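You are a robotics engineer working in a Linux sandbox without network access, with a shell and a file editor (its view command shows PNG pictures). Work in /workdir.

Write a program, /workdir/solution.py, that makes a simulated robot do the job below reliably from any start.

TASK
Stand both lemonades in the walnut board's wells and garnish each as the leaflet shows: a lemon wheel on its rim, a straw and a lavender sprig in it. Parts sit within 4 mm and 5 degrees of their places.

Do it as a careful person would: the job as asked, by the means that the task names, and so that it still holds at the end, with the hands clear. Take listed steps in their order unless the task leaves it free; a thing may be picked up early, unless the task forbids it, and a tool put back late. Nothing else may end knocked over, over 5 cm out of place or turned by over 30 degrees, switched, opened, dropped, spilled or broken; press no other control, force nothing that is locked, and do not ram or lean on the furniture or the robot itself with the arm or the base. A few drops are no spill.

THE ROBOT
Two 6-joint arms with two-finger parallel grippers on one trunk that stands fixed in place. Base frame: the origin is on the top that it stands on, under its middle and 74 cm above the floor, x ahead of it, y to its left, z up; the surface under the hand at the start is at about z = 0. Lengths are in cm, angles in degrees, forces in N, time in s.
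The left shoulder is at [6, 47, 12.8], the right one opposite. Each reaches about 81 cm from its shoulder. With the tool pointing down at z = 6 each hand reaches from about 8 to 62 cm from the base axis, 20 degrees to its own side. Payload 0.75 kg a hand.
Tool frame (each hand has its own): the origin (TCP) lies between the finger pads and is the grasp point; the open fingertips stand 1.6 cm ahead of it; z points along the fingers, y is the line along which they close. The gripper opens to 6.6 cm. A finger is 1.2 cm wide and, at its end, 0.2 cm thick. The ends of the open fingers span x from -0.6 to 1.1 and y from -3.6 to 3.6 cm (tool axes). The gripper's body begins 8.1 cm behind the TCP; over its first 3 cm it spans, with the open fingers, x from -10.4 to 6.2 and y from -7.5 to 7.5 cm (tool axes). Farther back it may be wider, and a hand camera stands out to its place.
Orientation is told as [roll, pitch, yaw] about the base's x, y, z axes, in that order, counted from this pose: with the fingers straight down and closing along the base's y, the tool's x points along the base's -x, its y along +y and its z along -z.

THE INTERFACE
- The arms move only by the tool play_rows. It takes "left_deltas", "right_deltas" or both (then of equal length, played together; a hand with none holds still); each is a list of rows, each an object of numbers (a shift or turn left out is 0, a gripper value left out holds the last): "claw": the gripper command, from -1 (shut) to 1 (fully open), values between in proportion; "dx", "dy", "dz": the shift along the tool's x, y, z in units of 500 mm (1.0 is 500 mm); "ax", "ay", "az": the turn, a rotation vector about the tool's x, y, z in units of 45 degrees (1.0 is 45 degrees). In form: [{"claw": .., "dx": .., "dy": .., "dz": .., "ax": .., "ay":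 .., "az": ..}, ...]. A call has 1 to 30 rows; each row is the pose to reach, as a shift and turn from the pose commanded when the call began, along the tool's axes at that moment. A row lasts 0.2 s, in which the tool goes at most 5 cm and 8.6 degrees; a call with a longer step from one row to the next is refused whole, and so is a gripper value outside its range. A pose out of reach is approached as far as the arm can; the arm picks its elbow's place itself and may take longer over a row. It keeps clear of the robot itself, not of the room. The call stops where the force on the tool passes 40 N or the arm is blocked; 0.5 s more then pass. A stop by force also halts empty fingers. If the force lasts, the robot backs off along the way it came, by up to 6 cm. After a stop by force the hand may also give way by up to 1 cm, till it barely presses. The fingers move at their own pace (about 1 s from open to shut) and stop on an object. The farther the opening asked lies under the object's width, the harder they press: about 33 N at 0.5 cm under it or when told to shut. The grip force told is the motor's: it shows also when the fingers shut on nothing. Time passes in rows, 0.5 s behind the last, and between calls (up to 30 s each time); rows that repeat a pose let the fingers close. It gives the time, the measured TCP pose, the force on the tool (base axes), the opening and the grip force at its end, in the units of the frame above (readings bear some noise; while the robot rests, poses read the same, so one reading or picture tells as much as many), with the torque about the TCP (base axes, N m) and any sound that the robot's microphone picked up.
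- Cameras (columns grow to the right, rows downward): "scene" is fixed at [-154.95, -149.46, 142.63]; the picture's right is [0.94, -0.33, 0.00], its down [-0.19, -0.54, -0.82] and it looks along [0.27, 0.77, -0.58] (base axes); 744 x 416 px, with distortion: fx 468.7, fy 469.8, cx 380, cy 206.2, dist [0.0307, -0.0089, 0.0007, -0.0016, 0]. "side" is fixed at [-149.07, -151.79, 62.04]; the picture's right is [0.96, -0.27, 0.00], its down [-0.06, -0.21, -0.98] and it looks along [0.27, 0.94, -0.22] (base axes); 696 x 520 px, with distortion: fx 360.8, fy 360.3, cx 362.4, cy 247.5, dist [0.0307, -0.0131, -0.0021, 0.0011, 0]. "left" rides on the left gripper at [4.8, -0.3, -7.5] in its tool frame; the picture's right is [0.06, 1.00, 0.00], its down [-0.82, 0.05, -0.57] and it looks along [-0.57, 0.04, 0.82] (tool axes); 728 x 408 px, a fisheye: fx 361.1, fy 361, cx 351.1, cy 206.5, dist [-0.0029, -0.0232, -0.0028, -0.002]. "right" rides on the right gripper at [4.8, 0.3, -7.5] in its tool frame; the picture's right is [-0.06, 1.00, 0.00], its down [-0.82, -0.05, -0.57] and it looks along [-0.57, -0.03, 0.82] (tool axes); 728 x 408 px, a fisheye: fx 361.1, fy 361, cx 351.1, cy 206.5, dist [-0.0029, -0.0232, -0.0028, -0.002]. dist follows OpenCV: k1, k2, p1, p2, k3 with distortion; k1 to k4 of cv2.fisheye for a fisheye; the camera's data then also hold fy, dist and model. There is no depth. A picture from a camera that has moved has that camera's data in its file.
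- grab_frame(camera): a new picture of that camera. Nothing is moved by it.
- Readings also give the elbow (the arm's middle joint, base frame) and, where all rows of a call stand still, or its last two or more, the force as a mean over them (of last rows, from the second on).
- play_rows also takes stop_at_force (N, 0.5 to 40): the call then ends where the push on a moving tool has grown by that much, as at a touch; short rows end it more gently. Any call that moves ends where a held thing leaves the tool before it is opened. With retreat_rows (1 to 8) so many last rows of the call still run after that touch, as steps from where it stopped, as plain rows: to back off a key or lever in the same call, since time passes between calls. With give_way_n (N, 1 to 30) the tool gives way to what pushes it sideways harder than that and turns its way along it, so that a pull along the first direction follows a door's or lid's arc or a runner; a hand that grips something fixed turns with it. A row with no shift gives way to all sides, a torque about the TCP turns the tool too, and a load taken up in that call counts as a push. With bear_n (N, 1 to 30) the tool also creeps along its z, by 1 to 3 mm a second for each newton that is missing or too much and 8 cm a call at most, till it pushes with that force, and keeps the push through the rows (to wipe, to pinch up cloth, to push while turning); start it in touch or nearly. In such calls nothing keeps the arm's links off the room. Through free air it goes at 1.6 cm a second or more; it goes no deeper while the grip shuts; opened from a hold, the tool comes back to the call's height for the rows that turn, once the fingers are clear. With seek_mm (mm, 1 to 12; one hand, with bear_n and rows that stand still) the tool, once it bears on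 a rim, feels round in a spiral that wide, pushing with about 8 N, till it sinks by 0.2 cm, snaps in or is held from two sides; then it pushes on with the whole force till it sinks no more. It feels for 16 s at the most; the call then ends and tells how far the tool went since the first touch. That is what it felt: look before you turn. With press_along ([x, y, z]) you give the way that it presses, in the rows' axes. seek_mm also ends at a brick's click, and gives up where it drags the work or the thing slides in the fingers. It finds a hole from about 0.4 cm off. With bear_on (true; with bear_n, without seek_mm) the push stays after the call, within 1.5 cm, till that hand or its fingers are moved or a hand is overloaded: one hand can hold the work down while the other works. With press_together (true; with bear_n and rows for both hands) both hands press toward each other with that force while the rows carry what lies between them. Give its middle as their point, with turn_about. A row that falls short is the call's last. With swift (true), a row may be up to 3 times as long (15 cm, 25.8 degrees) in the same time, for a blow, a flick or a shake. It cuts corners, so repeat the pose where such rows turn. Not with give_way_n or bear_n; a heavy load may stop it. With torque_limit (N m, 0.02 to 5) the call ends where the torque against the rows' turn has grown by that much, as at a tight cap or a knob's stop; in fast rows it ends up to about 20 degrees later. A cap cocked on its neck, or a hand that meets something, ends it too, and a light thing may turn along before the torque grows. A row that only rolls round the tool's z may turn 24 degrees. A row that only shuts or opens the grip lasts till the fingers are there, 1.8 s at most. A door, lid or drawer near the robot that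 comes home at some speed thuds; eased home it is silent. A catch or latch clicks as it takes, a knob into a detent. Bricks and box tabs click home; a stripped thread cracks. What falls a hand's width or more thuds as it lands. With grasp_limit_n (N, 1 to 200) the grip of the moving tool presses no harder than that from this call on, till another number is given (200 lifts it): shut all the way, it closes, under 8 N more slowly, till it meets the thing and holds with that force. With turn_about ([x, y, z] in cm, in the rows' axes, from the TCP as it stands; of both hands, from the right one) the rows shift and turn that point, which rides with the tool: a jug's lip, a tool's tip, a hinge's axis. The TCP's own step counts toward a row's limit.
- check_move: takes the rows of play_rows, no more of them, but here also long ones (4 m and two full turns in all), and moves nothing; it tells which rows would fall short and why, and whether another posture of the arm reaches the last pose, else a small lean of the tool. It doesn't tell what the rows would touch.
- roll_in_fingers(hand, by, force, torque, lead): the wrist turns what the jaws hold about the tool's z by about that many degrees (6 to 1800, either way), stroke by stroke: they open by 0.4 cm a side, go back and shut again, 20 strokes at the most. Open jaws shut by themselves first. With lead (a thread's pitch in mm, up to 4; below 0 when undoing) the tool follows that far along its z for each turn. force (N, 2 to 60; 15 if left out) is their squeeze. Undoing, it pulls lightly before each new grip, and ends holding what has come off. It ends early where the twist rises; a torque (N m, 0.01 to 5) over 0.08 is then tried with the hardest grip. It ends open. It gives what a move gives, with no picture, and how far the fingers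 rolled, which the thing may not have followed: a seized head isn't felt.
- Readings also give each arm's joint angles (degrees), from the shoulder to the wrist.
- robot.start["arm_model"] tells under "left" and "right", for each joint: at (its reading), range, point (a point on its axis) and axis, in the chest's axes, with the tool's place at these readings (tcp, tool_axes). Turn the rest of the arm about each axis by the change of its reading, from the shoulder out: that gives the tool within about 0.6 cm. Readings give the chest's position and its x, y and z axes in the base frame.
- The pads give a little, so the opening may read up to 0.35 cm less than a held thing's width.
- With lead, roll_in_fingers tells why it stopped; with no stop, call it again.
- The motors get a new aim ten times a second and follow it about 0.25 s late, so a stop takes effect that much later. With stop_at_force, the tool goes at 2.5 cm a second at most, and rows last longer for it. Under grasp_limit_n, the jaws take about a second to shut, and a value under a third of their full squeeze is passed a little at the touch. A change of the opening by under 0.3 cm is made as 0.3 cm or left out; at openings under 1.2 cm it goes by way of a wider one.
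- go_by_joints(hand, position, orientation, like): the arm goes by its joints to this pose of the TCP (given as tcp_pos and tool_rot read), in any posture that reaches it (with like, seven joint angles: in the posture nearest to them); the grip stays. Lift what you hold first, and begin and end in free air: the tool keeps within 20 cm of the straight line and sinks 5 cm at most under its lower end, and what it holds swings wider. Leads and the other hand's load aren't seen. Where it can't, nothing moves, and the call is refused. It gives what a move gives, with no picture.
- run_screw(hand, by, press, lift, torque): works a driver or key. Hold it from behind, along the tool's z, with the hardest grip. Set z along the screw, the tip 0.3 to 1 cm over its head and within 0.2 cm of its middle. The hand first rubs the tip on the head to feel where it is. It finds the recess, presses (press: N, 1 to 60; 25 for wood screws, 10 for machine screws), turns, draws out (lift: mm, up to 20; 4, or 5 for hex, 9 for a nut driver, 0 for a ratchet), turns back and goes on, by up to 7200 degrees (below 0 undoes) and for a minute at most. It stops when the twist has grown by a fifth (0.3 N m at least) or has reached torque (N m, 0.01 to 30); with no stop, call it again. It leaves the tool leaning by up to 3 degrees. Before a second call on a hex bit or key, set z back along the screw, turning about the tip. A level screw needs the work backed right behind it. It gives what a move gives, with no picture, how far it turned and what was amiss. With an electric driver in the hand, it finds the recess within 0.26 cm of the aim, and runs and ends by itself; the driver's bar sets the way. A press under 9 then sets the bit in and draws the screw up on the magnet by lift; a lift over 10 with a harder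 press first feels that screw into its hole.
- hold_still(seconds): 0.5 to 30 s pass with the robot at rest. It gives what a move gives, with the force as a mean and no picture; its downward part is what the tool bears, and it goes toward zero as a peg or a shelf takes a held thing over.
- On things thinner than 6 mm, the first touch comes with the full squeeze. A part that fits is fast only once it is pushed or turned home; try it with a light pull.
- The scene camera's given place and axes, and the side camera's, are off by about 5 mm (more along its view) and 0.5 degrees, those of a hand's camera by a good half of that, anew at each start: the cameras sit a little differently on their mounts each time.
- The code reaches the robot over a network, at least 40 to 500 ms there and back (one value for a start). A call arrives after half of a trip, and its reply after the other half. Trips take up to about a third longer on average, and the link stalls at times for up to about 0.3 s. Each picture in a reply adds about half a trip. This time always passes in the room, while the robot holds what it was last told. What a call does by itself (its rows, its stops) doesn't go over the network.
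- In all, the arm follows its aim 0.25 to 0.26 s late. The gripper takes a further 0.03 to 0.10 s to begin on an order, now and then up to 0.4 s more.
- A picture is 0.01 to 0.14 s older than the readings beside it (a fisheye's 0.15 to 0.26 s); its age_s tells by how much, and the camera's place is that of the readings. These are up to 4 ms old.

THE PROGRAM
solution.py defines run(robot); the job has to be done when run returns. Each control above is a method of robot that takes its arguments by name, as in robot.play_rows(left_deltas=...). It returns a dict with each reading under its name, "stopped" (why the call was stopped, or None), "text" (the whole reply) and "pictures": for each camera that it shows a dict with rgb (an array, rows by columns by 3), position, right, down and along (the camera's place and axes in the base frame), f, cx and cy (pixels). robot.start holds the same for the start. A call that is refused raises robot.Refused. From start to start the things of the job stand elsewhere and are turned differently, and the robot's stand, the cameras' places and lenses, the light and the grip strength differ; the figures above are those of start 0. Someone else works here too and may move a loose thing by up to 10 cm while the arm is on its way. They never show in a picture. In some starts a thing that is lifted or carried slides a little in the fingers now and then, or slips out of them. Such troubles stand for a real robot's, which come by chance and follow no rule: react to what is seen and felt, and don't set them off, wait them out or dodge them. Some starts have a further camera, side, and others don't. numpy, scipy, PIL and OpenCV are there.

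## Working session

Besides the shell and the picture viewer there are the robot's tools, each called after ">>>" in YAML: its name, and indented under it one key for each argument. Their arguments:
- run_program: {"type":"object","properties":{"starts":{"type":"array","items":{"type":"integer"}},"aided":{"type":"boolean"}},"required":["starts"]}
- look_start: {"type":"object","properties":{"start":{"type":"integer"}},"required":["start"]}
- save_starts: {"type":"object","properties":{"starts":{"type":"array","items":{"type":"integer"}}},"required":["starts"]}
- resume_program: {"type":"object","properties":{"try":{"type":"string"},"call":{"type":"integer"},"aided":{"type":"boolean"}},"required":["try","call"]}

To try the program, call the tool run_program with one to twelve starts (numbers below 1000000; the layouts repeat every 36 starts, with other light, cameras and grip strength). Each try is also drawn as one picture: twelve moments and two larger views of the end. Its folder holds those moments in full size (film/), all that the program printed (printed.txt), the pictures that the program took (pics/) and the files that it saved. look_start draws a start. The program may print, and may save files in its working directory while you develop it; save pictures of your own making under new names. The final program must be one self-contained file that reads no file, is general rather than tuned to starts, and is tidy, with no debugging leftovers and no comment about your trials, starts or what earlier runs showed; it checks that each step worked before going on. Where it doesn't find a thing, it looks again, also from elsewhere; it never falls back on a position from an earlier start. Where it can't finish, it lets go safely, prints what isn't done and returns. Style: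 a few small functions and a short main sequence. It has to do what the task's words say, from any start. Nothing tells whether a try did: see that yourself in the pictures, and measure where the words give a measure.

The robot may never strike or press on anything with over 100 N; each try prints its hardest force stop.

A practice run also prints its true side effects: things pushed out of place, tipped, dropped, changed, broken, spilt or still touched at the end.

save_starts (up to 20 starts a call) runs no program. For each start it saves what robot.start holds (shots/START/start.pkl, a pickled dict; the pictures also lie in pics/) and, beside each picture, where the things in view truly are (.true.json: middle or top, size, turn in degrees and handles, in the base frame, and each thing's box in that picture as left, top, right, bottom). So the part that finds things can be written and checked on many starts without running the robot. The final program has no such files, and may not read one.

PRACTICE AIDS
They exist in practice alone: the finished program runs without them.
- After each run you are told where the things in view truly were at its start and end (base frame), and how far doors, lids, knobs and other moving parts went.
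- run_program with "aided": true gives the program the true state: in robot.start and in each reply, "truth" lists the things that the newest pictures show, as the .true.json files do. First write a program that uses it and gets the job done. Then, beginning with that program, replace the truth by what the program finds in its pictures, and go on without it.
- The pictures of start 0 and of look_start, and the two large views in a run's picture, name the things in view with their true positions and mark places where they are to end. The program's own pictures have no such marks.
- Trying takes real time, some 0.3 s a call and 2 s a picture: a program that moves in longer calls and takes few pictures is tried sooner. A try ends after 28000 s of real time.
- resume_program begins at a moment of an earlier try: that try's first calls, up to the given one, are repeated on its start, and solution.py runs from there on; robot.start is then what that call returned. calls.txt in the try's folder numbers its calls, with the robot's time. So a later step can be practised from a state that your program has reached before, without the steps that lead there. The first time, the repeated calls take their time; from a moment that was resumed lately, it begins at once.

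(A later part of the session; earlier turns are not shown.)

```bash
cd /workdir && cat src/c_things.py
```

```text
# ---------------------------------------------------------------- things
# An outline is a list of curves: points, tangents, outward normals, and a function that tells how much a
# spot looks like that edge (1 and more: enough). It gets at(map, pixels outward) and the pixels to a cm.

def rise(at, name, offset=0.0):
    """How much a map grows outward."""
    return at(name, offset + 0.8) - at(name, offset - 0.8)


def trough(at, name, half):
    """How much lower a map is in a stripe of some half width than on both sides of it."""
    return np.minimum(rise(at, name, half), -rise(at, name, -half))


def prism(eye, rim, normals, up, low, high, count=5):
    """The outline of a prism as an eye sees it."""
    facing, parts = dot(eye - rim, normals) > 0, []
    for height, out in ((low, -up), (high, up)):
        edge = facing != (dot(eye - height * up, out) > 0)
        parts.append((rim[edge] + height * up, np.cross(up, normals[edge]), np.where(facing[:, None], out, normals)[edge]))
    for i in np.flatnonzero(facing != np.roll(facing, 1)):
        parts.append(line(rim[i] + low * up, rim[i] + high * up, normals[i], count))
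    return joined(parts)


def line(a, b, outward, count):
    return np.linspace(a, b, count + 2)[1:-1], np.tile(b - a, (count, 1)), np.tile(outward, (count, 1))


def joined(parts):
    return tuple(map(np.concatenate, zip(*parts)))


def column(low, high, radius, step):
    """Balls [x, y, z, radius] along the z axis."""
    heights = np.linspace(low + radius, high - radius, int(np.ceil((high - low - 2 * radius) / step)) + 1)
    return np.c_[np.outer(heights, Z), np.full(len(heights), radius)]


class Thing:
    """A thing at a pose. Its p is the point by which it is gripped, GRIP above the origin of its shape.

    To find it: its HUE shows over the heights CORE, with RADIUS; at the start p is REST high, it is turned
    like one of TURNS and known to within SPREAD. A picture of it should show its MARKS. BALLS fill it.
    To take it: the HAND leans by one of PITCHES, comes from one of SPINS, squeezes with FORCE to one of the
    GAPS and lifts it by LIFT. To set it: SEAT is the place of its origin (outward, back, up) from the middle
    of a glass's foot; it halts at STAGES off that place, and is let go DROP above it.
    """
    GRIP, FUZZ, TURNS, SPINS, LOOSE = 0.0, 0.025, [np.eye(3)], np.arange(0, 360, 6), spread(0.6, 3)

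    def __init__(self, p, R):
        self.p, self.R = p, R

    def place(self, points):
        return self.p + (points - self.GRIP * Z) @ self.R.T

    def local(self, points):
        return (points - self.p) @ self.R + self.GRIP * Z

    def moved(self, change):
        return type(self)(self.p + change[:3], turn(change[3:]) @ self.R)

    def carried(self, p, R):
        return type(self)(p + R @ self.p, R @ self.R)

    def seen_from(self, p, R):
        return type(self)(R.T @ (self.p - p), R.T @ self.R)

    def balls(self):
        return self.place(self.BALLS[:, :3]), self.BALLS[:, 3]

    def marks(self):
        return self.MARKS

    def stand(self):
        """What it stands in at the start, as [x, y, radius, bottom, top]."""
        return np.r_[self.p[:2], 0, 0, 0]

    def slumped(self, glass):
        """Other poses in which it may come to rest at a glass."""
        return []


class Fingers(Thing):
    """The open fingers, in tool axes."""

    def outline(self, eye):
        edges = zip(FINGER_EDGES, FINGER_EDGES[1:], (X, -Y, -Y), (14, 6, 16))
        curve = map(finger_points, joined(line(*edge) for edge in edges), (OPEN, 0, 0))
        return [(*curve, lambda at, cm: 18 * rise(at, "blue") * (at("blue", -4) < 0.35))]


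class Board(Thing):
    """The board, with its x toward the left well."""
    HALF, CORNER, TOP, FLOOR, WELLS, WELL_RADIUS = np.array([12.5, 6.0]), 2.58, 1.7, 0.8, np.outer([6, -6], X), 2.73
    BALLS = np.array([[x, y, -1.3, 3.0] for x in np.linspace(-9.8, 9.8, 6) for y in (-3.3, 0, 3.3)])
    MARKS = np.array([[x, y, 1.7] for x in (-12, 0, 12) for y in (-5.5, 5.5)])

    def rim(self, count):
        points = ring(count)[:, :2] * self.HALF
        points /= np.abs(points / self.HALF).max(1, keepdims=True)
        core = np.clip(points, self.CORNER - self.HALF, self.HALF - self.CORNER)
        normals = np.c_[unit(points - core), np.zeros(count)]
        return np.c_[core, np.zeros(count)] + self.CORNER * normals, normals

    def outline(self, eye):
        def edge(at, cm):
            wood = np.maximum(at("warm", -2.5), at("warm", -4.5)) - at("warm", 3) > 0.1
            return 22 * rise(at, "blue") * wood * (at("blue", 3) > 0.25)

        def well_edge(at, cm):
            return 11 * rise(at, "light") * (at("red", 2.5) > 0.1) * (at("red", -4) > 0.1) * (at("yellow", -4) > 0)

        curves = [(*prism(eye, *self.rim(140), Z, 0, self.TOP, 1), edge)]
        for well in self.WELLS:
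            far = ring(40)[dot(ring(40), unit(well - eye)) > 0.15]
            curves.append((well + self.TOP * Z + self.WELL_RADIUS * far, np.cross(Z, far), far, well_edge))
        return curves


class Glass(Thing):
    NAME, HUE, CORE, RADIUS, REST = "glass", "drink", (6, 11), 2.0, 11.5
    GRIP, HEIGHT, LEVEL, RIM = 11.5, 15.0, 11.15, 2.8
    BALLS, SPREAD = column(0, 15, 2.9, 2), spread((1, 1, 0.3), 0.2)
    MARKS = np.vstack([np.outer([0.5, 7], Z), 2.8 * ring(4) + 15 * Z])
    HAND, PITCHES, FORCE, GAPS, LIFT = "left", (30, 22, 38, 46), 30, (5.1, 6.0), 3.0
    SEAT, STAGES, DROP = (0, 0, 0), [(0, 0, 3.2), (0, 0, 1.2), (0, 0, 0.35)], -0.1

    def outline(self, eye):
        def rim(at, cm):
            outer, inner = (side * rise(at, "light", side * np.maximum(0.8, 0.09 * cm)) for side in (1, -1))
            return 9 * np.minimum(np.abs(outer), np.abs(inner)) * (outer * inner > 0)

        def wall(at, cm):
            beyond = np.max([np.hypot(6 * rise(at, "light", d), 16 * rise(at, "yellow", d)) for d in (2.5, 4)], 0)
            step = 16 * np.maximum(rise(at, "yellow"), 0) + 6 * np.abs(rise(at, "light"))
            return step * (at("yellow", 2.5) > -0.05) - 0.7 * beyond

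        points, along, outward = prism(eye, 2.6 * ring(36), ring(36), Z, 0, self.LEVEL, 14)
        points[:, :2] *= np.interp(points[:, 2:], [0, 10.5, self.LEVEL], [2.47, 2.7, 2.5]) / 2.6
        return [(self.HEIGHT * Z + self.RIM * ring(60), np.cross(Z, ring(60)), ring(60), rim), (points, along, outward, wall)]


class Wheel(Thing):
    """A lemon wheel about its middle, with y across its faces and the slit downward."""
    NAME, HUE, CORE, RADIUS, REST = "lemon wheel", "lemon", (0.6, 2.2), 0.8, 4.9
    GRIP, TURNS, SPINS, LOOSE = 1.7, about(Z, np.array([-60, 0, 60])), np.array([0, 180]), spread(0.6, 0.8)
    BALLS = np.array([[2 * np.cos(a), 0, 2 * np.sin(a), 0.5] for a in np.radians(np.arange(0, 360, 20))])
    SPREAD, MARKS = spread((1, 1, 0.3), (0.5, 0.5, 20)), np.array([[2.4, 0, 0], [-2.4, 0, 0], [0, 0, -2], [0, 0, 0]])
    HAND, PITCHES, FORCE, GAPS, LIFT = "right", (35, 28, 42, 20, 50, 10, 58, 0), 5, (0.35, 0.9), 4.5
    SEAT, STAGES, DROP = (2.8, 0, 14.6), [(0, 0, 5), (0, 0, 3.3), (0, 0, 0.5)], -0.05

    def stand(self):
        return np.r_[(self.p + 3.3 * self.R[:, 0] * np.sign(self.R[0, 0]))[:2], 4.8, 0, 3.6]

    def outline(self, eye):
        def edge(at, cm):
            return -7 * rise(at, "yellow") * (at("yellow", -2) > 0.4) * (at("red", -2) < 0.35)

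        normals = ring(60)[:, [0, 2, 1]]
        curve = prism(eye, 2.5 * normals, normals, Y, -0.35, 0.35)
        curves = [(*(part[(np.abs(curve[0][:, 0]) > 0.6) | (curve[0][:, 2] > 0)] for part in curve), edge)]
        if abs(unit(eye)[1]) > 0.5:
            face = 0.35 * np.sign(eye[1]) * Y
            curves.append((*joined(line(face + [0.2 * s, 0, -1.9], face + [0.2 * s, 0, 0.2], -s * X, 7) for s in (1, -1)), edge))
        return curves


class Stick(Thing):
    """A thing that stays upright on its foot only if it is let go plumb, to within LEAN."""
    PITCHES, DROP = (55, 48, 62, 40), 0.25

    def shaft(self):
        """The part that shows its direction best."""
        return self

    def sunk(self):
        """How much of its length is hidden in the drink, or in what it stands in."""
        foot = self.place(0 * Z)[2]
        return np.clip(((12.2 if foot > 1.4 else 7) - foot) / self.R[2, 2], 0, 12)

    def marks(self):
        return self.MARKS[self.MARKS[:, 2] >= self.sunk()]

    def slumped(self, glass):
        foot = self.place(0 * Z)
        axes = unit(glass.place(2.3 * ring(12) + glass.HEIGHT * Z) - foot)
        return [type(self)(foot + self.GRIP * axis, swing(self.R[:, 2], axis) @ self.R) for axis in axes]


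class Straw(Stick):
    NAME, HUE, CORE, RADIUS, REST = "straw", "copper", (7, 19.5), 0.3, 18.9
    GRIP, LENGTH, LEAN = 18.3, 20.0, 0.25
    BALLS, SPREAD, MARKS = column(0, 20, 0.45, 1), spread((1, 1, 0.3), 0.7), np.outer([0, 4, 8, 11, 14, 17], Z)
    HAND, FORCE, GAPS, LIFT = "right", 12, (0.45, 1.0), 6.5
    SEAT, STAGES = (-0.6, 0.8, 1.2), [(-1.5, 2, 16.5), (0, 0, 1.5)]

    def stand(self):
        return np.r_[self.p[:2], 4, 0, 5]

    def outline(self, eye):
        def edge(at, cm):
            return -8 * rise(at, "warm") * (at("red", -np.maximum(1.5, 0.15 * cm)) > 0.22)

        return [(*prism(eye, 0.4 * ring(16), ring(16), Z, self.sunk(), self.LENGTH, 40), edge)]


class Sprig(Stick):
    NAME, HUE, CORE, RADIUS, REST = "lavender sprig", "bloom", (20.3, 21.9), 0.4, 20.5
    GRIP, LENGTH, LEAN, FUZZ = 21.6, 23.0, 0.13, 0.08
    TURNS = about(Z, np.arange(0, 360, 60)) @ about(Y, 23)
    BALLS, SPREAD = np.vstack([column(0, 17.7, 0.3, 1), column(17.7, 23, 0.6, 1)]), spread((1, 1, 0.3), (3, 3, 25))
    MARKS = np.outer([0, 2, 7, 11, 15, 17, 19], Z)
    HAND, FORCE, GAPS, LIFT = "left", 3, (0.7, 1.4), 9.5
    SEAT, STAGES = (-0.6, -0.8, 1.25), [(-1.5, -2, 16.5), (0, 0, 1.5)]

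    def shaft(self):
        return Stem(self.p, self.R)

    def stand(self):
        return np.r_[self.place(4.9 * Z)[:2], 2.8, 0, 7]

    def outline(self, eye):
        def head(at, cm):
            inside = np.mean([at("yellow", d * cm) for d in (-0.4, -0.2, 0, 0.2, 0.4)], 0)
            return 9 * (np.minimum(at("yellow", -0.75 * cm), at("yellow", 0.75 * cm)) - inside) * (inside < -0.08)

        def stem(at, cm):
            core = np.mean([at("leaf", d * cm) for d in (-0.24, -0.12, -0.06, 0, 0, 0.06, 0.12, 0.24)], 0)
            return 5 * core * (1 - np.minimum(at("leaf", -1.2 * cm), at("leaf", 1.2 * cm))) * (
                1 + np.clip(trough(at, "light", np.maximum(0.8, 0.12 * cm)), 0, 0.3))

        def end(at, cm):
            return 7 * (at("yellow", 0.25 * cm) - at("yellow", -0.25 * cm)) * (at("yellow", -0.25 * cm) < -0.1)

        side = unit(np.cross(Z, eye))
        ends = joined(line(z * Z - 0.3 * side, z * Z + 0.3 * side, s * Z, 3) for z, s in ((17.7, -1), (22.8, 1)))
        return [(*line(17.8 * Z, 22.6 * Z, side, 20), head), (*line(self.sunk() * Z, 17.6 * Z, side, 44), stem), (*ends, end)]


class Stem(Sprig):
    FUZZ = 0.01

    def outline(self, eye):
        def stem(at, cm):
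            half = np.maximum(0.8, 0.1 * cm)
            dark, green = np.maximum([trough(at, "light", half), trough(at, "red", half + 0.5)], 0)
            return 10 * dark * (at("red") < 0) + 40 * green

        return [(*line(0.2 * Z, 17.5 * Z, unit(np.cross(Z, eye)), 100), stem)]


KINDS = Glass, Wheel, Straw, Sprig


def varied(views, point, count):
    """Some of the views, near to a point and from directions that differ."""
    sights = np.array([view.p - point for view in views]).reshape(-1, 3)
    apart, chosen = np.ones(len(views)), []
    for _ in range(min(count, len(views))):
        chosen.append(np.argmax(apart / np.linalg.norm(sights, axis=1)))
        apart = np.minimum(apart, np.linalg.norm(unit(sights) - unit(sights[chosen[-1]]), axis=1))
    return [views[i] for i in chosen]


def spot(kind, views, low, high):
    """Things of a kind that stand between two corners, the surest first: where the views agree on their hue."""
    cells = grid(low, high, 0.4)
    heights = kind.REST - kind.GRIP + np.linspace(*kind.CORE, 5)
    points = np.dstack([cells, np.zeros(cells.shape[:2])])[:, :, None] + np.outer(heights, Z)
    votes = count = 0
    for view in views:
        pixels = view.pixels(points)
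        shown = view.shows(pixels)
        votes, count = votes + np.mean(view.at(kind.HUE, pixels) * shown, -1), count + shown.mean(-1)
    score = gaussian_filter(np.maximum(votes / (count + 0.8) - 0.3, 0), kind.RADIUS / 0.8) - 0.02
    fits = []
    for cell in peaks(score, cells, 6, 4):
        p = np.r_[cell, kind.REST]
        near = varied([view for view in views if view.shows(view.pixels(p[None]))[0]], p, 6)
        if len(near) > 1:
            spreads = [STRAY] * len(near) + [kind.SPREAD]
            tries = [measure(near, [kind(p, R)], spreads, (1.5, 0.8, 0.4)) for R in kind.TURNS]
            fits.append(measure(near, max(tries, key=lambda fit: fit.hits.sum()).things, spreads))
    return sorted(fits, key=quality, reverse=True)


def spot_board(view, count=3):
    """Likely poses of the board: a walnut patch of its shape on bright ground."""
    cells = grid((-10, -45), (50, 45), 0.5)
    pixels = view.pixels(np.dstack([cells, np.full(cells.shape[:2], 1.2)]))
    wood, shown = view.at("walnut", pixels), view.shows(pixels)
    bright = (view.at("blue", pixels) > 0.4) * (view.at("red", pixels) < 0.1)
    scores, turns = [], about(Z, np.arange(0, 180, 6))
    for R in turns:
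        local = np.abs(grid((-17, -17), (17.1, 17.1), 0.5) @ R[:2, :2])
        inner, outer = (np.all(local < Board.HALF + margin, -1) * 1.0 for margin in (0, 3))
        scores.append(sum(cv2.filter2D(image * shown, -1, kernel, borderType=cv2.BORDER_CONSTANT) for image, kernel in
                          ((wood - 0.3 - 0.5 * bright, inner), (0.3 * bright - wood, outer - inner))))
    places = np.dstack([cells, np.argmax(scores, 0)])
    return [Board(np.r_[x, y, 0], turns[int(i)]) for x, y, i in peaks(np.max(scores, 0), places, count, 5)]
```

```bash
cd /workdir && cat src/d_arm.py src/e_plan.py
```

```text
# ---------------------------------------------------------------- arms

# The hand as balls [x, y, z, radius] in tool axes; the fingers' y is counted from the pad.
FINGER_BALLS = np.array([[0.3, 0.1, 1.1, 0.55], [0.3, 0.4, 0.1, 0.75], [0.2, 0.9, -1.2, 1.0], [0.8, 1.4, -2.7, 1.2],
                         [-0.9, 1.4, -2.7, 1.2], [1.0, 1.6, -4.6, 1.4], [-1.5, 1.6, -4.6, 1.4], [0.6, 2.0, -6.8, 1.8],
                         [-1.5, 2.0, -6.8, 1.8]])
BODY_BALLS = np.array([[-0.4, y, -10.6, 3.0] for y in (-5.2, -1.8, 1.8, 5.2)] + [
    [5.0, 0, -8.3, 1.6], [-8.0, 0, -10.6, 3.0], [-4.5, 0, -11.5, 2.6], [0, 0, -14.5, 4.0], [0, 0, -20, 3.6]])
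# Prior spreads of an arm's calibration: six joint offsets, a shift, and a turn of the camera.
CALIBRATION_SPREAD = np.array([1.5, 1.2, 1.2, 3.5, 1.8, 3.5, 0.35, 0.35, 0.25, 0.2, 0.2, 0.2])


class Arm:
    """One arm: where it truly is, what its camera sees, and how to move it against its joints' friction."""

    def __init__(self, robot, hand):
        self.robot, self.hand = robot, hand
        self.calibration, self.slack = np.zeros(12), np.zeros(6)
        self.held = None  # in tool axes
        self.origin = None  # the poses after and before lifting it
        self.read(robot.start)
        p, R = forward(hand, self.q)[:2]
        self.picture = robot.start["pictures"][hand]
        eye, axes = self.given_eye(self.picture)
        self.given_mount = self.mount = R.T @ (eye - p), R.T @ axes

    @staticmethod
    def given_eye(picture):
        axes = np.array([picture["right"], picture["down"], picture["along"]], float).T
        return np.array(picture["position"], float), Rotation.from_matrix(axes).as_matrix()

    def read(self, reply):
        R = Rotation.from_euler("xyz", reply[self.hand + "_tool_rot"], degrees=True).as_matrix() @ DOWN
        self.q = inverse(self.hand, np.array(reply[self.hand + "_tcp_pos"], float), R)
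        self.gap, self.reply = reply[self.hand + "_finger_gap"], reply

    def true_tool(self, q, calibration=None):
        calibration = self.calibration if calibration is None else calibration
        p, R = forward(self.hand, q + calibration[:6])[:2]
        return p + calibration[6:9], R

    def true_mount(self, calibration=None):
        D = turn((self.calibration if calibration is None else calibration)[9:])
        return 1.6 * Z + D @ (self.mount[0] - 1.6 * Z), D @ self.mount[1]

    @property
    def tool(self):
        return self.true_tool(self.q)

    @property
    def pose(self):
        return pose_of(self.hand, *self.tool)

    def joints(self, poses):
        """The readings at which the tool truly has these poses."""
        return inverse(self.hand, poses[..., :3] - self.calibration[6:9], axes_of(poses)) - self.calibration[:6]

    def view_of(self, picture, gap):
        eye, axes = self.given_eye(picture)
        R = axes @ self.given_mount[1].T
        q = inverse(self.hand, eye - R @ self.given_mount[0], R)
        view = View(picture, self.true_tool(q), self.true_mount(), gap)
        view.q = q
        return view

    def look(self):
        self.wait(0.5)
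        return self.view_of(self.robot.grab_frame(camera=self.hand)["pictures"][self.hand], self.gap)

    def wait(self, seconds):
        self.read(self.robot.hold_still(seconds=seconds))

    def balls(self, poses, empty=False):
        """Centres and radii of balls that fill the arm, the hand and its load (or the open hand) at some poses."""
        load, sizes = self.held.balls() if self.held and not empty else (np.zeros((0, 3)), [])
        local = np.vstack([finger_points(FINGER_BALLS[:, :3], OPEN if empty else self.gap), BODY_BALLS[:, :3], load])
        hand = poses[..., None, :3] + local @ np.swapaxes(axes_of(poses), -1, -2)
        elbow, wrist = forward(self.hand, self.joints(poses))[2:]
        links = [shoulder(self.hand) + t * (elbow - shoulder(self.hand)) for t in (0.8, 1)]
        links += [elbow + t * (wrist - elbow) for t in (0.2, 0.4, 0.6, 0.8)]
        radii = np.r_[np.tile(FINGER_BALLS[:, 3], 2), BODY_BALLS[:, 3], sizes, [3.2] * 6]
        return np.concatenate([hand, np.stack(links, -2)], -2), radii

    def rows(self, joints):
        """The rows that lead from the first of some joint angles through the others."""
        p, R = forward(self.hand, joints)[:2]
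        rows = np.c_[(p[1:] - p[0]) @ R[0] / 50, turned_by(R[0].T @ R[1:]) / 45]
        return {self.hand + "_deltas": [dict(zip(("dx", "dy", "dz", "ax", "ay", "az"), row)) for row in rows.tolist()]}

    def can_follow(self, corners):
        """Whether the robot keeps clear of itself on a way."""
        poses = polyline([self.pose, *corners], 1, 2)
        poses = poses[np.unique(np.linspace(0, len(poses) - 1, 31).astype(int))]
        return "meet the robot" not in self.robot.check_move(**self.rows(self.joints(poses)))["text"]

    def play(self, poses):
        """Play rows through some poses. Each joint is led by its friction's dead band, and eased at the end."""
        slack, last, aims = self.slack, self.q, [self.q + FRICTION * self.slack]
        for q in self.joints(poses):
            slack, last = np.clip(slack + (q - last) / 0.05, -1, 1), q
            aims.append(q + FRICTION * slack)
        aims = np.array(aims + [aims[-1], last])
        elbow, wrist = forward(self.hand, aims)[2:]
        aims[:, 1] -= 0.02 * np.linalg.norm((wrist - shoulder(self.hand))[:, :2], axis=1)
        aims[:, 2] -= 0.017 * np.linalg.norm((wrist - elbow)[:, :2], axis=1)
        self.read(self.robot.play_rows(**self.rows(aims)))
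        self.slack = np.clip(0.4 * (last - self.q) / FRICTION, -1, 1)
        if self.held and self.gap < self.held.GAPS[0]:
            name, self.held = self.held.NAME, None
            raise Missing(f"the {name} has slipped out of the fingers")
        if self.reply["stopped"]:
            raise Trouble(f"the {self.hand} arm was stopped: {self.reply['stopped']}")
        if "out of reach" in self.reply["text"] and np.linalg.norm(self.tool[0] - poses[-1, :3]) > 0.5:
            raise Trouble(f"the {self.hand} arm falls short of its aim")

    def move(self, *corners, step=2.5):
        """Go straight from corner to corner."""
        poses = polyline([self.pose, *corners], step, 2 * step)[1:]
        for part in np.array_split(poses, int(np.ceil(len(poses) / 27))):
            self.play(part)

    def settle(self, goal, within=0.1, lean=0.5, tries=6, step=1.0, run_up=()):
        """Move to a pose and correct, by way of a run-up, till the readings agree with it. Tells if they do."""
        for again in range(tries):
            self.move(*run_up[:again], goal, step=step)
            p, R = self.tool
            miss = turned_by(R @ axes_of(goal).T)
            if np.all(np.abs(p - goal[:3]) < within) and np.hypot(*miss[:2]) < lean and abs(miss[2]) < 0.8:
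                return True
        return False

    def grip(self, gap, force=None):
        limit = {"grasp_limit_n": force} if force else {}
        rows = [{"claw": float(np.clip(2 * gap / OPEN - 1, -1, 1))}] * 4
        self.read(self.robot.play_rows(**{self.hand + "_deltas": rows}, **limit))


def polyline(corners, step, turn_step):
    """Poses along straight lines between corners, evenly spaced."""
    poses = [corners[0]]
    for a, b in zip(corners, corners[1:]):
        n = max(np.linalg.norm((b - a)[:3]) / step, turning(a, b) / turn_step, 1)
        poses += list(np.linspace(a, b, int(np.ceil(n)) + 1)[1:])
    return np.array(poses)


def turning(a, b):
    """An upper bound on the angle through which the tool turns from pose a to pose b."""
    yaw, pitch, tilt = np.moveaxis(np.abs(b - a)[..., 3:], -1, 0)
    lean = np.sin(np.radians(np.maximum(np.abs(a[..., 4]), np.abs(b[..., 4]))))
    return np.sqrt(yaw ** 2 + pitch ** 2 + tilt ** 2 + 2 * yaw * tilt * lean)


def fit_mount(arm, views):
    """Find where the camera sits on the hand, from the open fingers' edges in the mean of some pictures."""
    picture = dict(views[0].picture, rgb=np.mean([view.picture["rgb"] for view in views], 0))
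    view = View(picture, (np.zeros(3), np.eye(3)), arm.given_mount, OPEN)
    view.free[:] = 1
    fit = measure([view], [Fingers(np.zeros(3), np.eye(3))], [spread(0.25, 0.3), FIXED], (0.6, 0.3, 0.15, 0.07, 0.04))
    if fit.hits.sum() > 0.6 * fit.shown.sum():
        arm.mount = fit.views[0].p, fit.views[0].R


def sight_board(view, guesses):
    """Measure a view's camera against the board; None if the board is near none of the guesses.

    Gives the guess, and a function that tells how badly a camera pose and a board go with the picture.
    """
    fits = [measure([view], [guess], [spread(2, 3), FIXED], (2, 1.2, 0.6, 0.3, 0.2)) for guess in guesses]
    fit = max(fits, key=lambda fit: fit.hits.sum() ** 2 / (fit.shown.sum() + 1), default=None)
    if not fit or fit.hits.sum() < max(70, 0.6 * fit.shown.sum()):
        return None
    seen, guess = fit.views[0], fit.things[0]
    eye, axes, lever = seen.p, seen.R, seen.tool[0] - seen.p
    whiten = np.linalg.inv(np.linalg.cholesky(fit.covariance[:6, :6] + np.diag(spread(0.1, 0.2) ** 2)))

    def misfit(p, R, board):
        D = guess.R @ board.R.T @ R @ axes.T
        return whiten @ np.r_[guess.place(board.local(p)) - eye + D @ lever - lever, turned_by(D)]

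    return guess, misfit


def calibrate(arms, sightings, board):
    """Fit both arms' calibrations and the board's pose to all sightings (arm, readings, misfit) of the board."""
    def board_at(x):
        return board.moved(np.r_[x[:2], 0, 0, 0, x[2]])

    def misfits(x):
        rows = [x[3:] / np.tile(CALIBRATION_SPREAD, len(arms))]
        for arm, q, misfit in sightings:
            calibration = x[3:].reshape(-1, 12)[arms.index(arm)]
            (p, R), (eye, axes) = arm.true_tool(q, calibration), arm.true_mount(calibration)
            row = misfit(p + R @ eye, R @ axes, board_at(x))
            rows.append(row / (1 + row @ row / 40) ** 0.25)
        return np.concatenate(rows)

    x = least_squares(misfits, np.concatenate([np.zeros(3)] + [arm.calibration for arm in arms]), max_nfev=12).x
    for arm, calibration in zip(arms, x[3:].reshape(-1, 12)):
        arm.calibration = calibration
    return board_at(x)


# ---------------------------------------------------------------- planning
# An obstacle is a set of upright cylinders, one a row: [x, y, radius, bottom, top].

TABLE = np.array([[0, 0, 300, -50, 0.0]])
MAST = np.array([[0, 0, 5.2, 0, 12]] + [[2.8 - 0.35 * z, 0, 3.2, z, z + 4] for z in range(12, 70, 4)])
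ARM_BASES = np.array([[x, y, radius, 0, top] for x, radius, top in ((6, 8, 17.0), (-7, 8, 9)) for y in (47, -47)])
LEAFLET_ZONE = np.array([[131 + 0.7 * z, 0, 100, 0, z + 3] for z in range(0, 25, 4)])
UNSURVEYED = np.array([[0, 0, 300, 0, 23.0]])
EFFORT = np.array([1, 1, 1, 0.15, 0.15, 0.15])  # weights of a pose's parts in the length of a way
RANDOM = np.random.default_rng(1)


def as_obstacle(centres, radii):
    centres, radii = centres.reshape(-1, 3), np.broadcast_to(radii, centres.shape[:-1]).ravel()
    return np.c_[centres[:, :2], radii, centres[:, 2] - radii, centres[:, 2] + radii]


def distance_to(obstacle, points, far=8.0):
    """How far each point is from an obstacle, up to far; below 0 inside it."""
    flat, (ox, oy, radius, bottom, top) = points.reshape(-1, 3), obstacle.T
    low, high = np.min([ox - radius, oy - radius, bottom], 1) - far, np.max([ox + radius, oy + radius, top], 1) + far
    near = np.flatnonzero(np.all([(flat[:, i] > low[i]) & (flat[:, i] < high[i]) for i in range(3)], 0))
    x, y, z = flat[near].T.astype(np.float32, order="C")
    least, distances = np.full(len(near), far, np.float32), np.full(len(flat), far, np.float32)
    for ox, oy, radius, bottom, top in obstacle.tolist():
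        side, over = np.sqrt((x - ox) ** 2 + (y - oy) ** 2) - radius, np.maximum(bottom - z, z - top)
        corner = np.sqrt(np.maximum(side, 0) ** 2 + np.maximum(over, 0) ** 2)
        least = np.minimum(least, corner + np.minimum(np.maximum(side, over), 0))
    distances[near] = least
    return distances.reshape(points.shape[:-1])


def clearance(arm, poses, obstacles, empty=False):
    """How far the arm stays from each obstacle (last axis) at some poses."""
    centres, radii = arm.balls(poses, empty)
    return np.stack([np.min(distance_to(obstacle, centres) - radii, -1) for obstacle in obstacles], -1)


def joint_room(arm, poses):
    """Degrees to the nearest joint limit."""
    q = arm.joints(poses)
    return np.minimum(q - JOINT_LOW, JOINT_HIGH - q).min(-1)


def effort(a, b):
    return np.linalg.norm((a - b) * EFFORT, axis=-1)


def routes(arm, goal, obstacles):
    """Corners of clear ways to the goal, ever more roundabout. A load leans no more on the way than at its ends."""
    start = arm.pose
    ends = clearance(arm, np.array([start, goal]), obstacles)
    room = min(0, *joint_room(arm, np.array([start, goal]))) - 1.5

    def cost(paths, shyness=0.15):
        run = np.pad(np.cumsum(effort(paths[:, 1:], paths[:, :-1]), 1), ((0, 0), (1, 0)))[..., None]
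        needed, wished = (np.minimum(ends[0] + k * run, ends[1] + k * (run[:, -1:] - run)) for k in (0.15, shyness))
        clear = clearance(arm, paths, obstacles)
        strain = np.maximum(room - joint_room(arm, paths), 0).max(1)
        strain += np.abs(np.diff(arm.joints(paths), axis=1)).max((1, 2)) > 90
        tight = np.maximum(np.minimum(wished, 3) - clear, 0).max(2)
        safe = (strain == 0) & np.all(clear > np.minimum(needed - 0.25, 1.2), (1, 2))
        return run[:, -1, 0] + 30 * tight.max(1) ** 2 + 60 * np.mean(tight, 1) + 20 * strain + 100 * ~safe, safe

    price, safe = cost(polyline([start, goal], 1, 3)[None])
    if safe[0] and price[0] < effort(start, goal) + 3:
        yield [goal]
    stray = np.array([6, 6, 5, 25, 10, 8]) * ([1, 1, 1, 1, 0, 0] if arm.held else 1)
    for boldness, shyness in ((1, 0.15), (1.5, 0.4), (2, 0.8)):
        lifted = np.linspace(start, goal, 3) + np.multiply.outer([0, 4, 8, 13, 18], [0, 0, 1, 0, 0, 0])[:, None]
        elite = np.vstack([lifted, np.linspace(start, goal, 5)[None, 1:4]])
        for scale in np.geomspace(boldness, 0.12, 9):
            noise = RANDOM.normal(size=(100, 3, 6)) * (RANDOM.random((100, 3, 1)) < 0.6)
            vias = np.vstack([elite, elite[RANDOM.integers(len(elite), size=100)] + noise * stray * scale])
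            corners = np.concatenate([np.tile(start, (len(vias), 1, 1)), vias, np.tile(goal, (len(vias), 1, 1))], 1)
            paths = np.linspace(corners[:, :-1], corners[:, 1:], 8, endpoint=False, axis=2).reshape(len(vias), -1, 6)
            elite = vias[np.argsort(cost(np.concatenate([paths, corners[:, -1:]], 1), shyness)[0])[:10]]
        for vias in elite:
            if cost(polyline([start, *vias, goal], 0.8, 3)[None])[1][0]:
                yield [*vias, goal]
                break


def travel(arm, goals, obstacles):
    """Go to the first of some goals to which there is a clear way, and tell which it was.

    A goal is a pose, or a pose followed by others that the arm must be able to go on to from there.
    """
    for i, (goal, *beyond) in enumerate(map(np.atleast_2d, goals)):
        for corners in routes(arm, goal, obstacles):
            if arm.can_follow(corners + beyond):
                arm.move(*corners, step=2.0 if arm.held else 3.0)
                return i
    raise Trouble(f"the {arm.hand} arm has no clear way to where it is needed")


def travel_to_best(arm, poses, scores, obstacles):
    best = np.argsort(-scores)[[rank for rank in (0, 1, 2, 4, 8, 16, 32, 64, 128) if rank < len(scores)]]
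    return best[travel(arm, poses[best], obstacles)]


def run_up(arm, goal, obstacles):
    """A clear pose a little above the goal, from which all joints have to slide, so that none sticks short."""
    poses = goal + np.array([[0, 0, up, yaw, 0, 0] for up in (1.5, 2.5) for yaw in (-6, -3, 0, 3, 6)])
    sliding = np.min(np.abs(arm.joints(poses) - arm.joints(goal)) / FRICTION, 1)
    tight = np.maximum(1.5 - clearance(arm, poses, obstacles), 0).sum(1) + (joint_room(arm, poses) < 0)
    return poses[[np.argmax(sliding - 10 * tight)]]


def vantages(arm, points, distance, obstacles, screens, count=20000):
    """The present pose and random ones, if clear, from which the hand's camera looks toward some points.

    Gives the poses, the camera's places, and which of the points each one shows.
    """
    eye = View(arm.picture, (np.zeros(3), np.eye(3)), arm.true_mount(), arm.gap)
    angles = RANDOM.uniform([-175, -35, -60], [175, 65, 60], (count, 3)) + [-65 * SIDE[arm.hand], 0, 0]
    rays = eye.rays(RANDOM.uniform([0.25, 0.1], [0.75, 0.8], (count, 2)) * eye.size)
    target = eye.p + rays * RANDOM.uniform(*distance, (count, 1))
    offsets = np.einsum("nij,nj->ni", axes_of(np.pad(angles, ((0, 0), (3, 0)))), target)
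    poses = np.vstack([arm.pose, np.c_[points.mean(0) - offsets, angles]])
    poses = poses[joint_room(arm, poses) > 2]
    poses = poses[clearance(arm, poses, obstacles).min(-1) > 2.5]
    pixels = eye.pixels((points - poses[:, None, :3]) @ axes_of(poses))
    seen = eye.holds(pixels, 14) & eye.shows(pixels)
    keep = np.argsort(-seen.sum(1), kind="stable")[:900]
    poses, seen = poses[keep], seen[keep]
    eyes = poses[:, :3] + axes_of(poses) @ eye.p
    sights = np.linspace(eyes[:, None], points + 4 * unit(eyes[:, None] - points), 16)
    for screen in screens:
        seen &= distance_to(screen, sights, 0.1).min(0) > 0
    if not seen.any():
        raise Trouble(f"the {arm.hand} hand has nowhere to look from")
    return poses, eyes, seen
```

```bash
cd /workdir && cat src/f_cell.py
```

```text
# ---------------------------------------------------------------- the work place

LEFT_WELL, RIGHT_WELL = 0, 1
REGIONS = {"left": ((-14, -12), (46, 48)), "right": ((-14, -48), (48, 12))}  # where each hand's things may stand


class Cell:
    """Both arms and all that is known about the things on the table."""

    def __init__(self, robot):
        self.arms = {hand: Arm(robot, hand) for hand in SIDE}
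        self.board, self.stock, self.stands = None, [], []
        self.placed, self.verdicts, self.setbacks = {}, {}, Counter()  # by kind and well

    def other(self, arm):
        return next(other for other in self.arms.values() if other is not arm)

    def screens(self, arm, *ignored):
        """What may stand in the line of sight of an arm's camera."""
        other, things = self.other(arm), [self.board, *self.stock, *self.placed.values()]
        balls = [other.balls(other.pose)] + [thing.balls() for thing in things if thing and thing not in ignored]
        return [MAST, *self.stands, *(as_obstacle(*each) for each in balls)]

    def obstacles(self, arm, *ignored):
        return [TABLE, ARM_BASES, LEAFLET_ZONE, *self.screens(arm, *ignored)]

    def park(self, arm):
        """Take a hand up and to its own side."""
        side = SIDE[arm.hand]
        travel(arm, [np.array([19, 38 * side, z, -50 * side, 10, 0.0]) for z in (33, 38)], self.obstacles(arm))

    def rise(self, arm):
        """Take a hand straight up over all things, as far as that goes."""
        pose, inward = arm.pose, unit((shoulder(arm.hand) - arm.pose[:3]) * [1, 1, 0])
        goals = [shifted(pose, max(33 - pose[2], 0) * (Z + share * inward)) for share in (0, 0.3, 0.6)]
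        try:
            travel(arm, [goal for goal in goals if joint_room(arm, goal) > 0], self.obstacles(arm))
        except Trouble:
            self.park(arm)

    def disturb(self, well):
        """Work at a glass may have toppled what stands in it."""
        for kind in (Straw, Sprig):
            self.verdicts.pop((kind, well), None)

    def offset(self, well, parts):
        """A shift given as (outward, back, up) at a well."""
        return self.board.R @ (np.array(parts) * [np.sign(Board.WELLS[well, 0]), -1, 1])

    def seat(self, kind, well):
        """A thing of a kind in its place."""
        foot = self.board.place(Board.WELLS[well]) if kind is Glass else self.placed[Glass, well].place(0 * Z)
        return kind(np.r_[foot[:2], Board.FLOOR + kind.GRIP] + self.offset(well, kind.SEAT), self.board.R)


def first_sighting(cell, arm):
    """Look for the board from one high place after another."""
    side = SIDE[arm.hand]
    for pose in ([19, 26, 31, -88, -5, 0], [24, 22, 30, -80, -8, 0], [15, 24, 31, -95, -5, 0], [16, 34, 34, -85, 0, 0]):
        travel(arm, [np.array(pose, float) * [1, side, 1, side, 1, 1]], cell.obstacles(arm) + [UNSURVEYED])
        view = arm.look()
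        sighting = sight_board(view, spot_board(view))
        if sighting:
            return view, sighting
    raise Trouble("the board is not to be seen")


def calibrate_arm(cell, arm, sightings, count=9):
    """Photograph the board from postures that differ as much as can be, and fit the arm's errors to that."""
    view, sighting = first_sighting(cell, arm)
    views = []
    for _ in range(2 * count):
        views.append(view)
        if sighting:
            sightings.append((arm, view.q, sighting[1]))
            fit_mount(arm, views)
            cell.board = calibrate(list(cell.arms.values()), sightings, cell.board or sighting[0])
        if sum(owner is arm for owner, _, _ in sightings) >= count:
            return views
        obstacles = cell.obstacles(arm) + [UNSURVEYED]
        poses, _, seen = vantages(arm, cell.board.place(Board.MARKS), (36, 52), obstacles, cell.screens(arm))
        novelty = np.linalg.norm((arm.joints(poses)[:, None] - [v.q for v in views]) * [2, 1.5, 1, 1, 1, 0.4], axis=-1)
        travel_to_best(arm, poses, novelty.min(1) - 0.3 * effort(arm.pose, poses) + 100 * seen.sum(1), obstacles)
        view = arm.look()
        sighting = sight_board(view, [cell.board] + spot_board(view, 1))
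    raise Trouble("the board was seen too seldom to calibrate the arm")


def get_ready(cell):
    """Raise both hands, calibrate both arms and find the things."""
    for arm in cell.arms.values():
        back = 6 * unit((shoulder(arm.hand) - arm.pose[:3])[:2])
        arm.move(np.r_[arm.pose[:2] + back, 30.5, arm.pose[3:]])
        cell.park(arm)
    sightings, taken = [], []
    for arm in cell.arms.values():
        taken += [(arm, view.picture, view.gap) for view in calibrate_arm(cell, arm, sightings)]
        cell.park(arm)
    views = [arm.view_of(picture, gap) for arm, picture, gap in taken]
    for arm in cell.arms.values():
        survey(cell, arm, views)
        cell.park(arm)


def look_round(cell, arm, views):
    """Take a picture, from above all things, of that part of the arm's side which the views show least."""
    cells = grid(*REGIONS[arm.hand], 5)[1:-1, 1:-1].reshape(-1, 2)
    points = np.c_[cells, RANDOM.uniform(5, 20, len(cells))]
    count = sum(view.shows(view.pixels(points)) * (np.linalg.norm(points - view.p, axis=1) < 50) for view in views)
    obstacles = cell.obstacles(arm) + [UNSURVEYED]
    poses, eyes, seen = vantages(arm, points, (25, 45), obstacles, [], 8000)
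    fresh = np.min([np.linalg.norm(eyes - view.p, axis=1) for view in views] + [np.full(len(eyes), 15)], 0)
    travel_to_best(arm, poses, (seen / (1 + count) ** 2).sum(1) * fresh / (60 + effort(arm.pose, poses)), obstacles)
    return arm.look()


def find_stock(cell, kind, views):
    """The things of a kind that wait to be placed, as far as the views show them; and whether these are all."""
    known = [thing for thing in cell.placed.values() if type(thing) is kind]
    found = []
    for fit in spot(kind, views, *REGIONS[kind.HAND]):
        thing = fit.things[0]
        if quality(fit) > 0.3 and all(np.linalg.norm((thing.p - other.p)[:2]) > 3 for other in known + found):
            found.append(thing)
    return found[:2 - len(known)], len(known + found) >= 2


def survey(cell, arm, views=()):
    """Find the things on an arm's side, with as many new pictures as it takes."""
    views, kinds = list(views), [kind for kind in KINDS if kind.HAND == arm.hand]
    for count in range(1, 11):
        views.append(look_round(cell, arm, views))
        if count >= 3:
            found, complete = zip(*(find_stock(cell, kind, views) for kind in kinds))
            if all(complete):
                break
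    cell.stock = [thing for thing in cell.stock if thing.HAND != arm.hand] + sum(found, [])
    cell.stands += [thing.stand()[None] for thing in sum(found, [])]


def find_board(cell, arm):
    """Seek the board anew; what is in place on it goes along with it."""
    obstacles, old = cell.obstacles(arm) + [UNSURVEYED], cell.board
    poses, eyes, seen = vantages(arm, old.place(1.5 * Board.MARKS), (36, 52), obstacles, cell.screens(arm))
    travel_to_best(arm, poses, 30 * seen.sum(1) - angle_between(eyes - old.p, Z), obstacles)
    view = arm.look()
    fits = [measure([view], [guess], [STRAY, spread((2, 2, 0), (0, 0, 5))], (2, 1.2, 0.6, 0.3, 0.2))
            for guess in [old] + spot_board(view)]
    fit = max(fits, key=quality)
    if quality(fit) > 0.35 and np.abs(np.sort(fit.things[0].place(Board.WELLS) - old.place(Board.WELLS))).max() > 0.5:
        yaw = wrap(bearing(fit.things[0].R[:, 0]), bearing(old.R[:, 0]), 180)
        cell.board = new = Board(fit.things[0].p, about(Z, yaw))
        cell.placed = {key: thing.seen_from(old.p, old.R).carried(new.p, new.R) for key, thing in cell.placed.items()}


def search(cell, arm):
    """Look again for the board, and for an arm's things if it holds none."""
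    seeker = cell.other(arm) if arm.held else arm
    cell.rise(seeker)
    find_board(cell, seeker)
    if not arm.held:
        survey(cell, arm)
```

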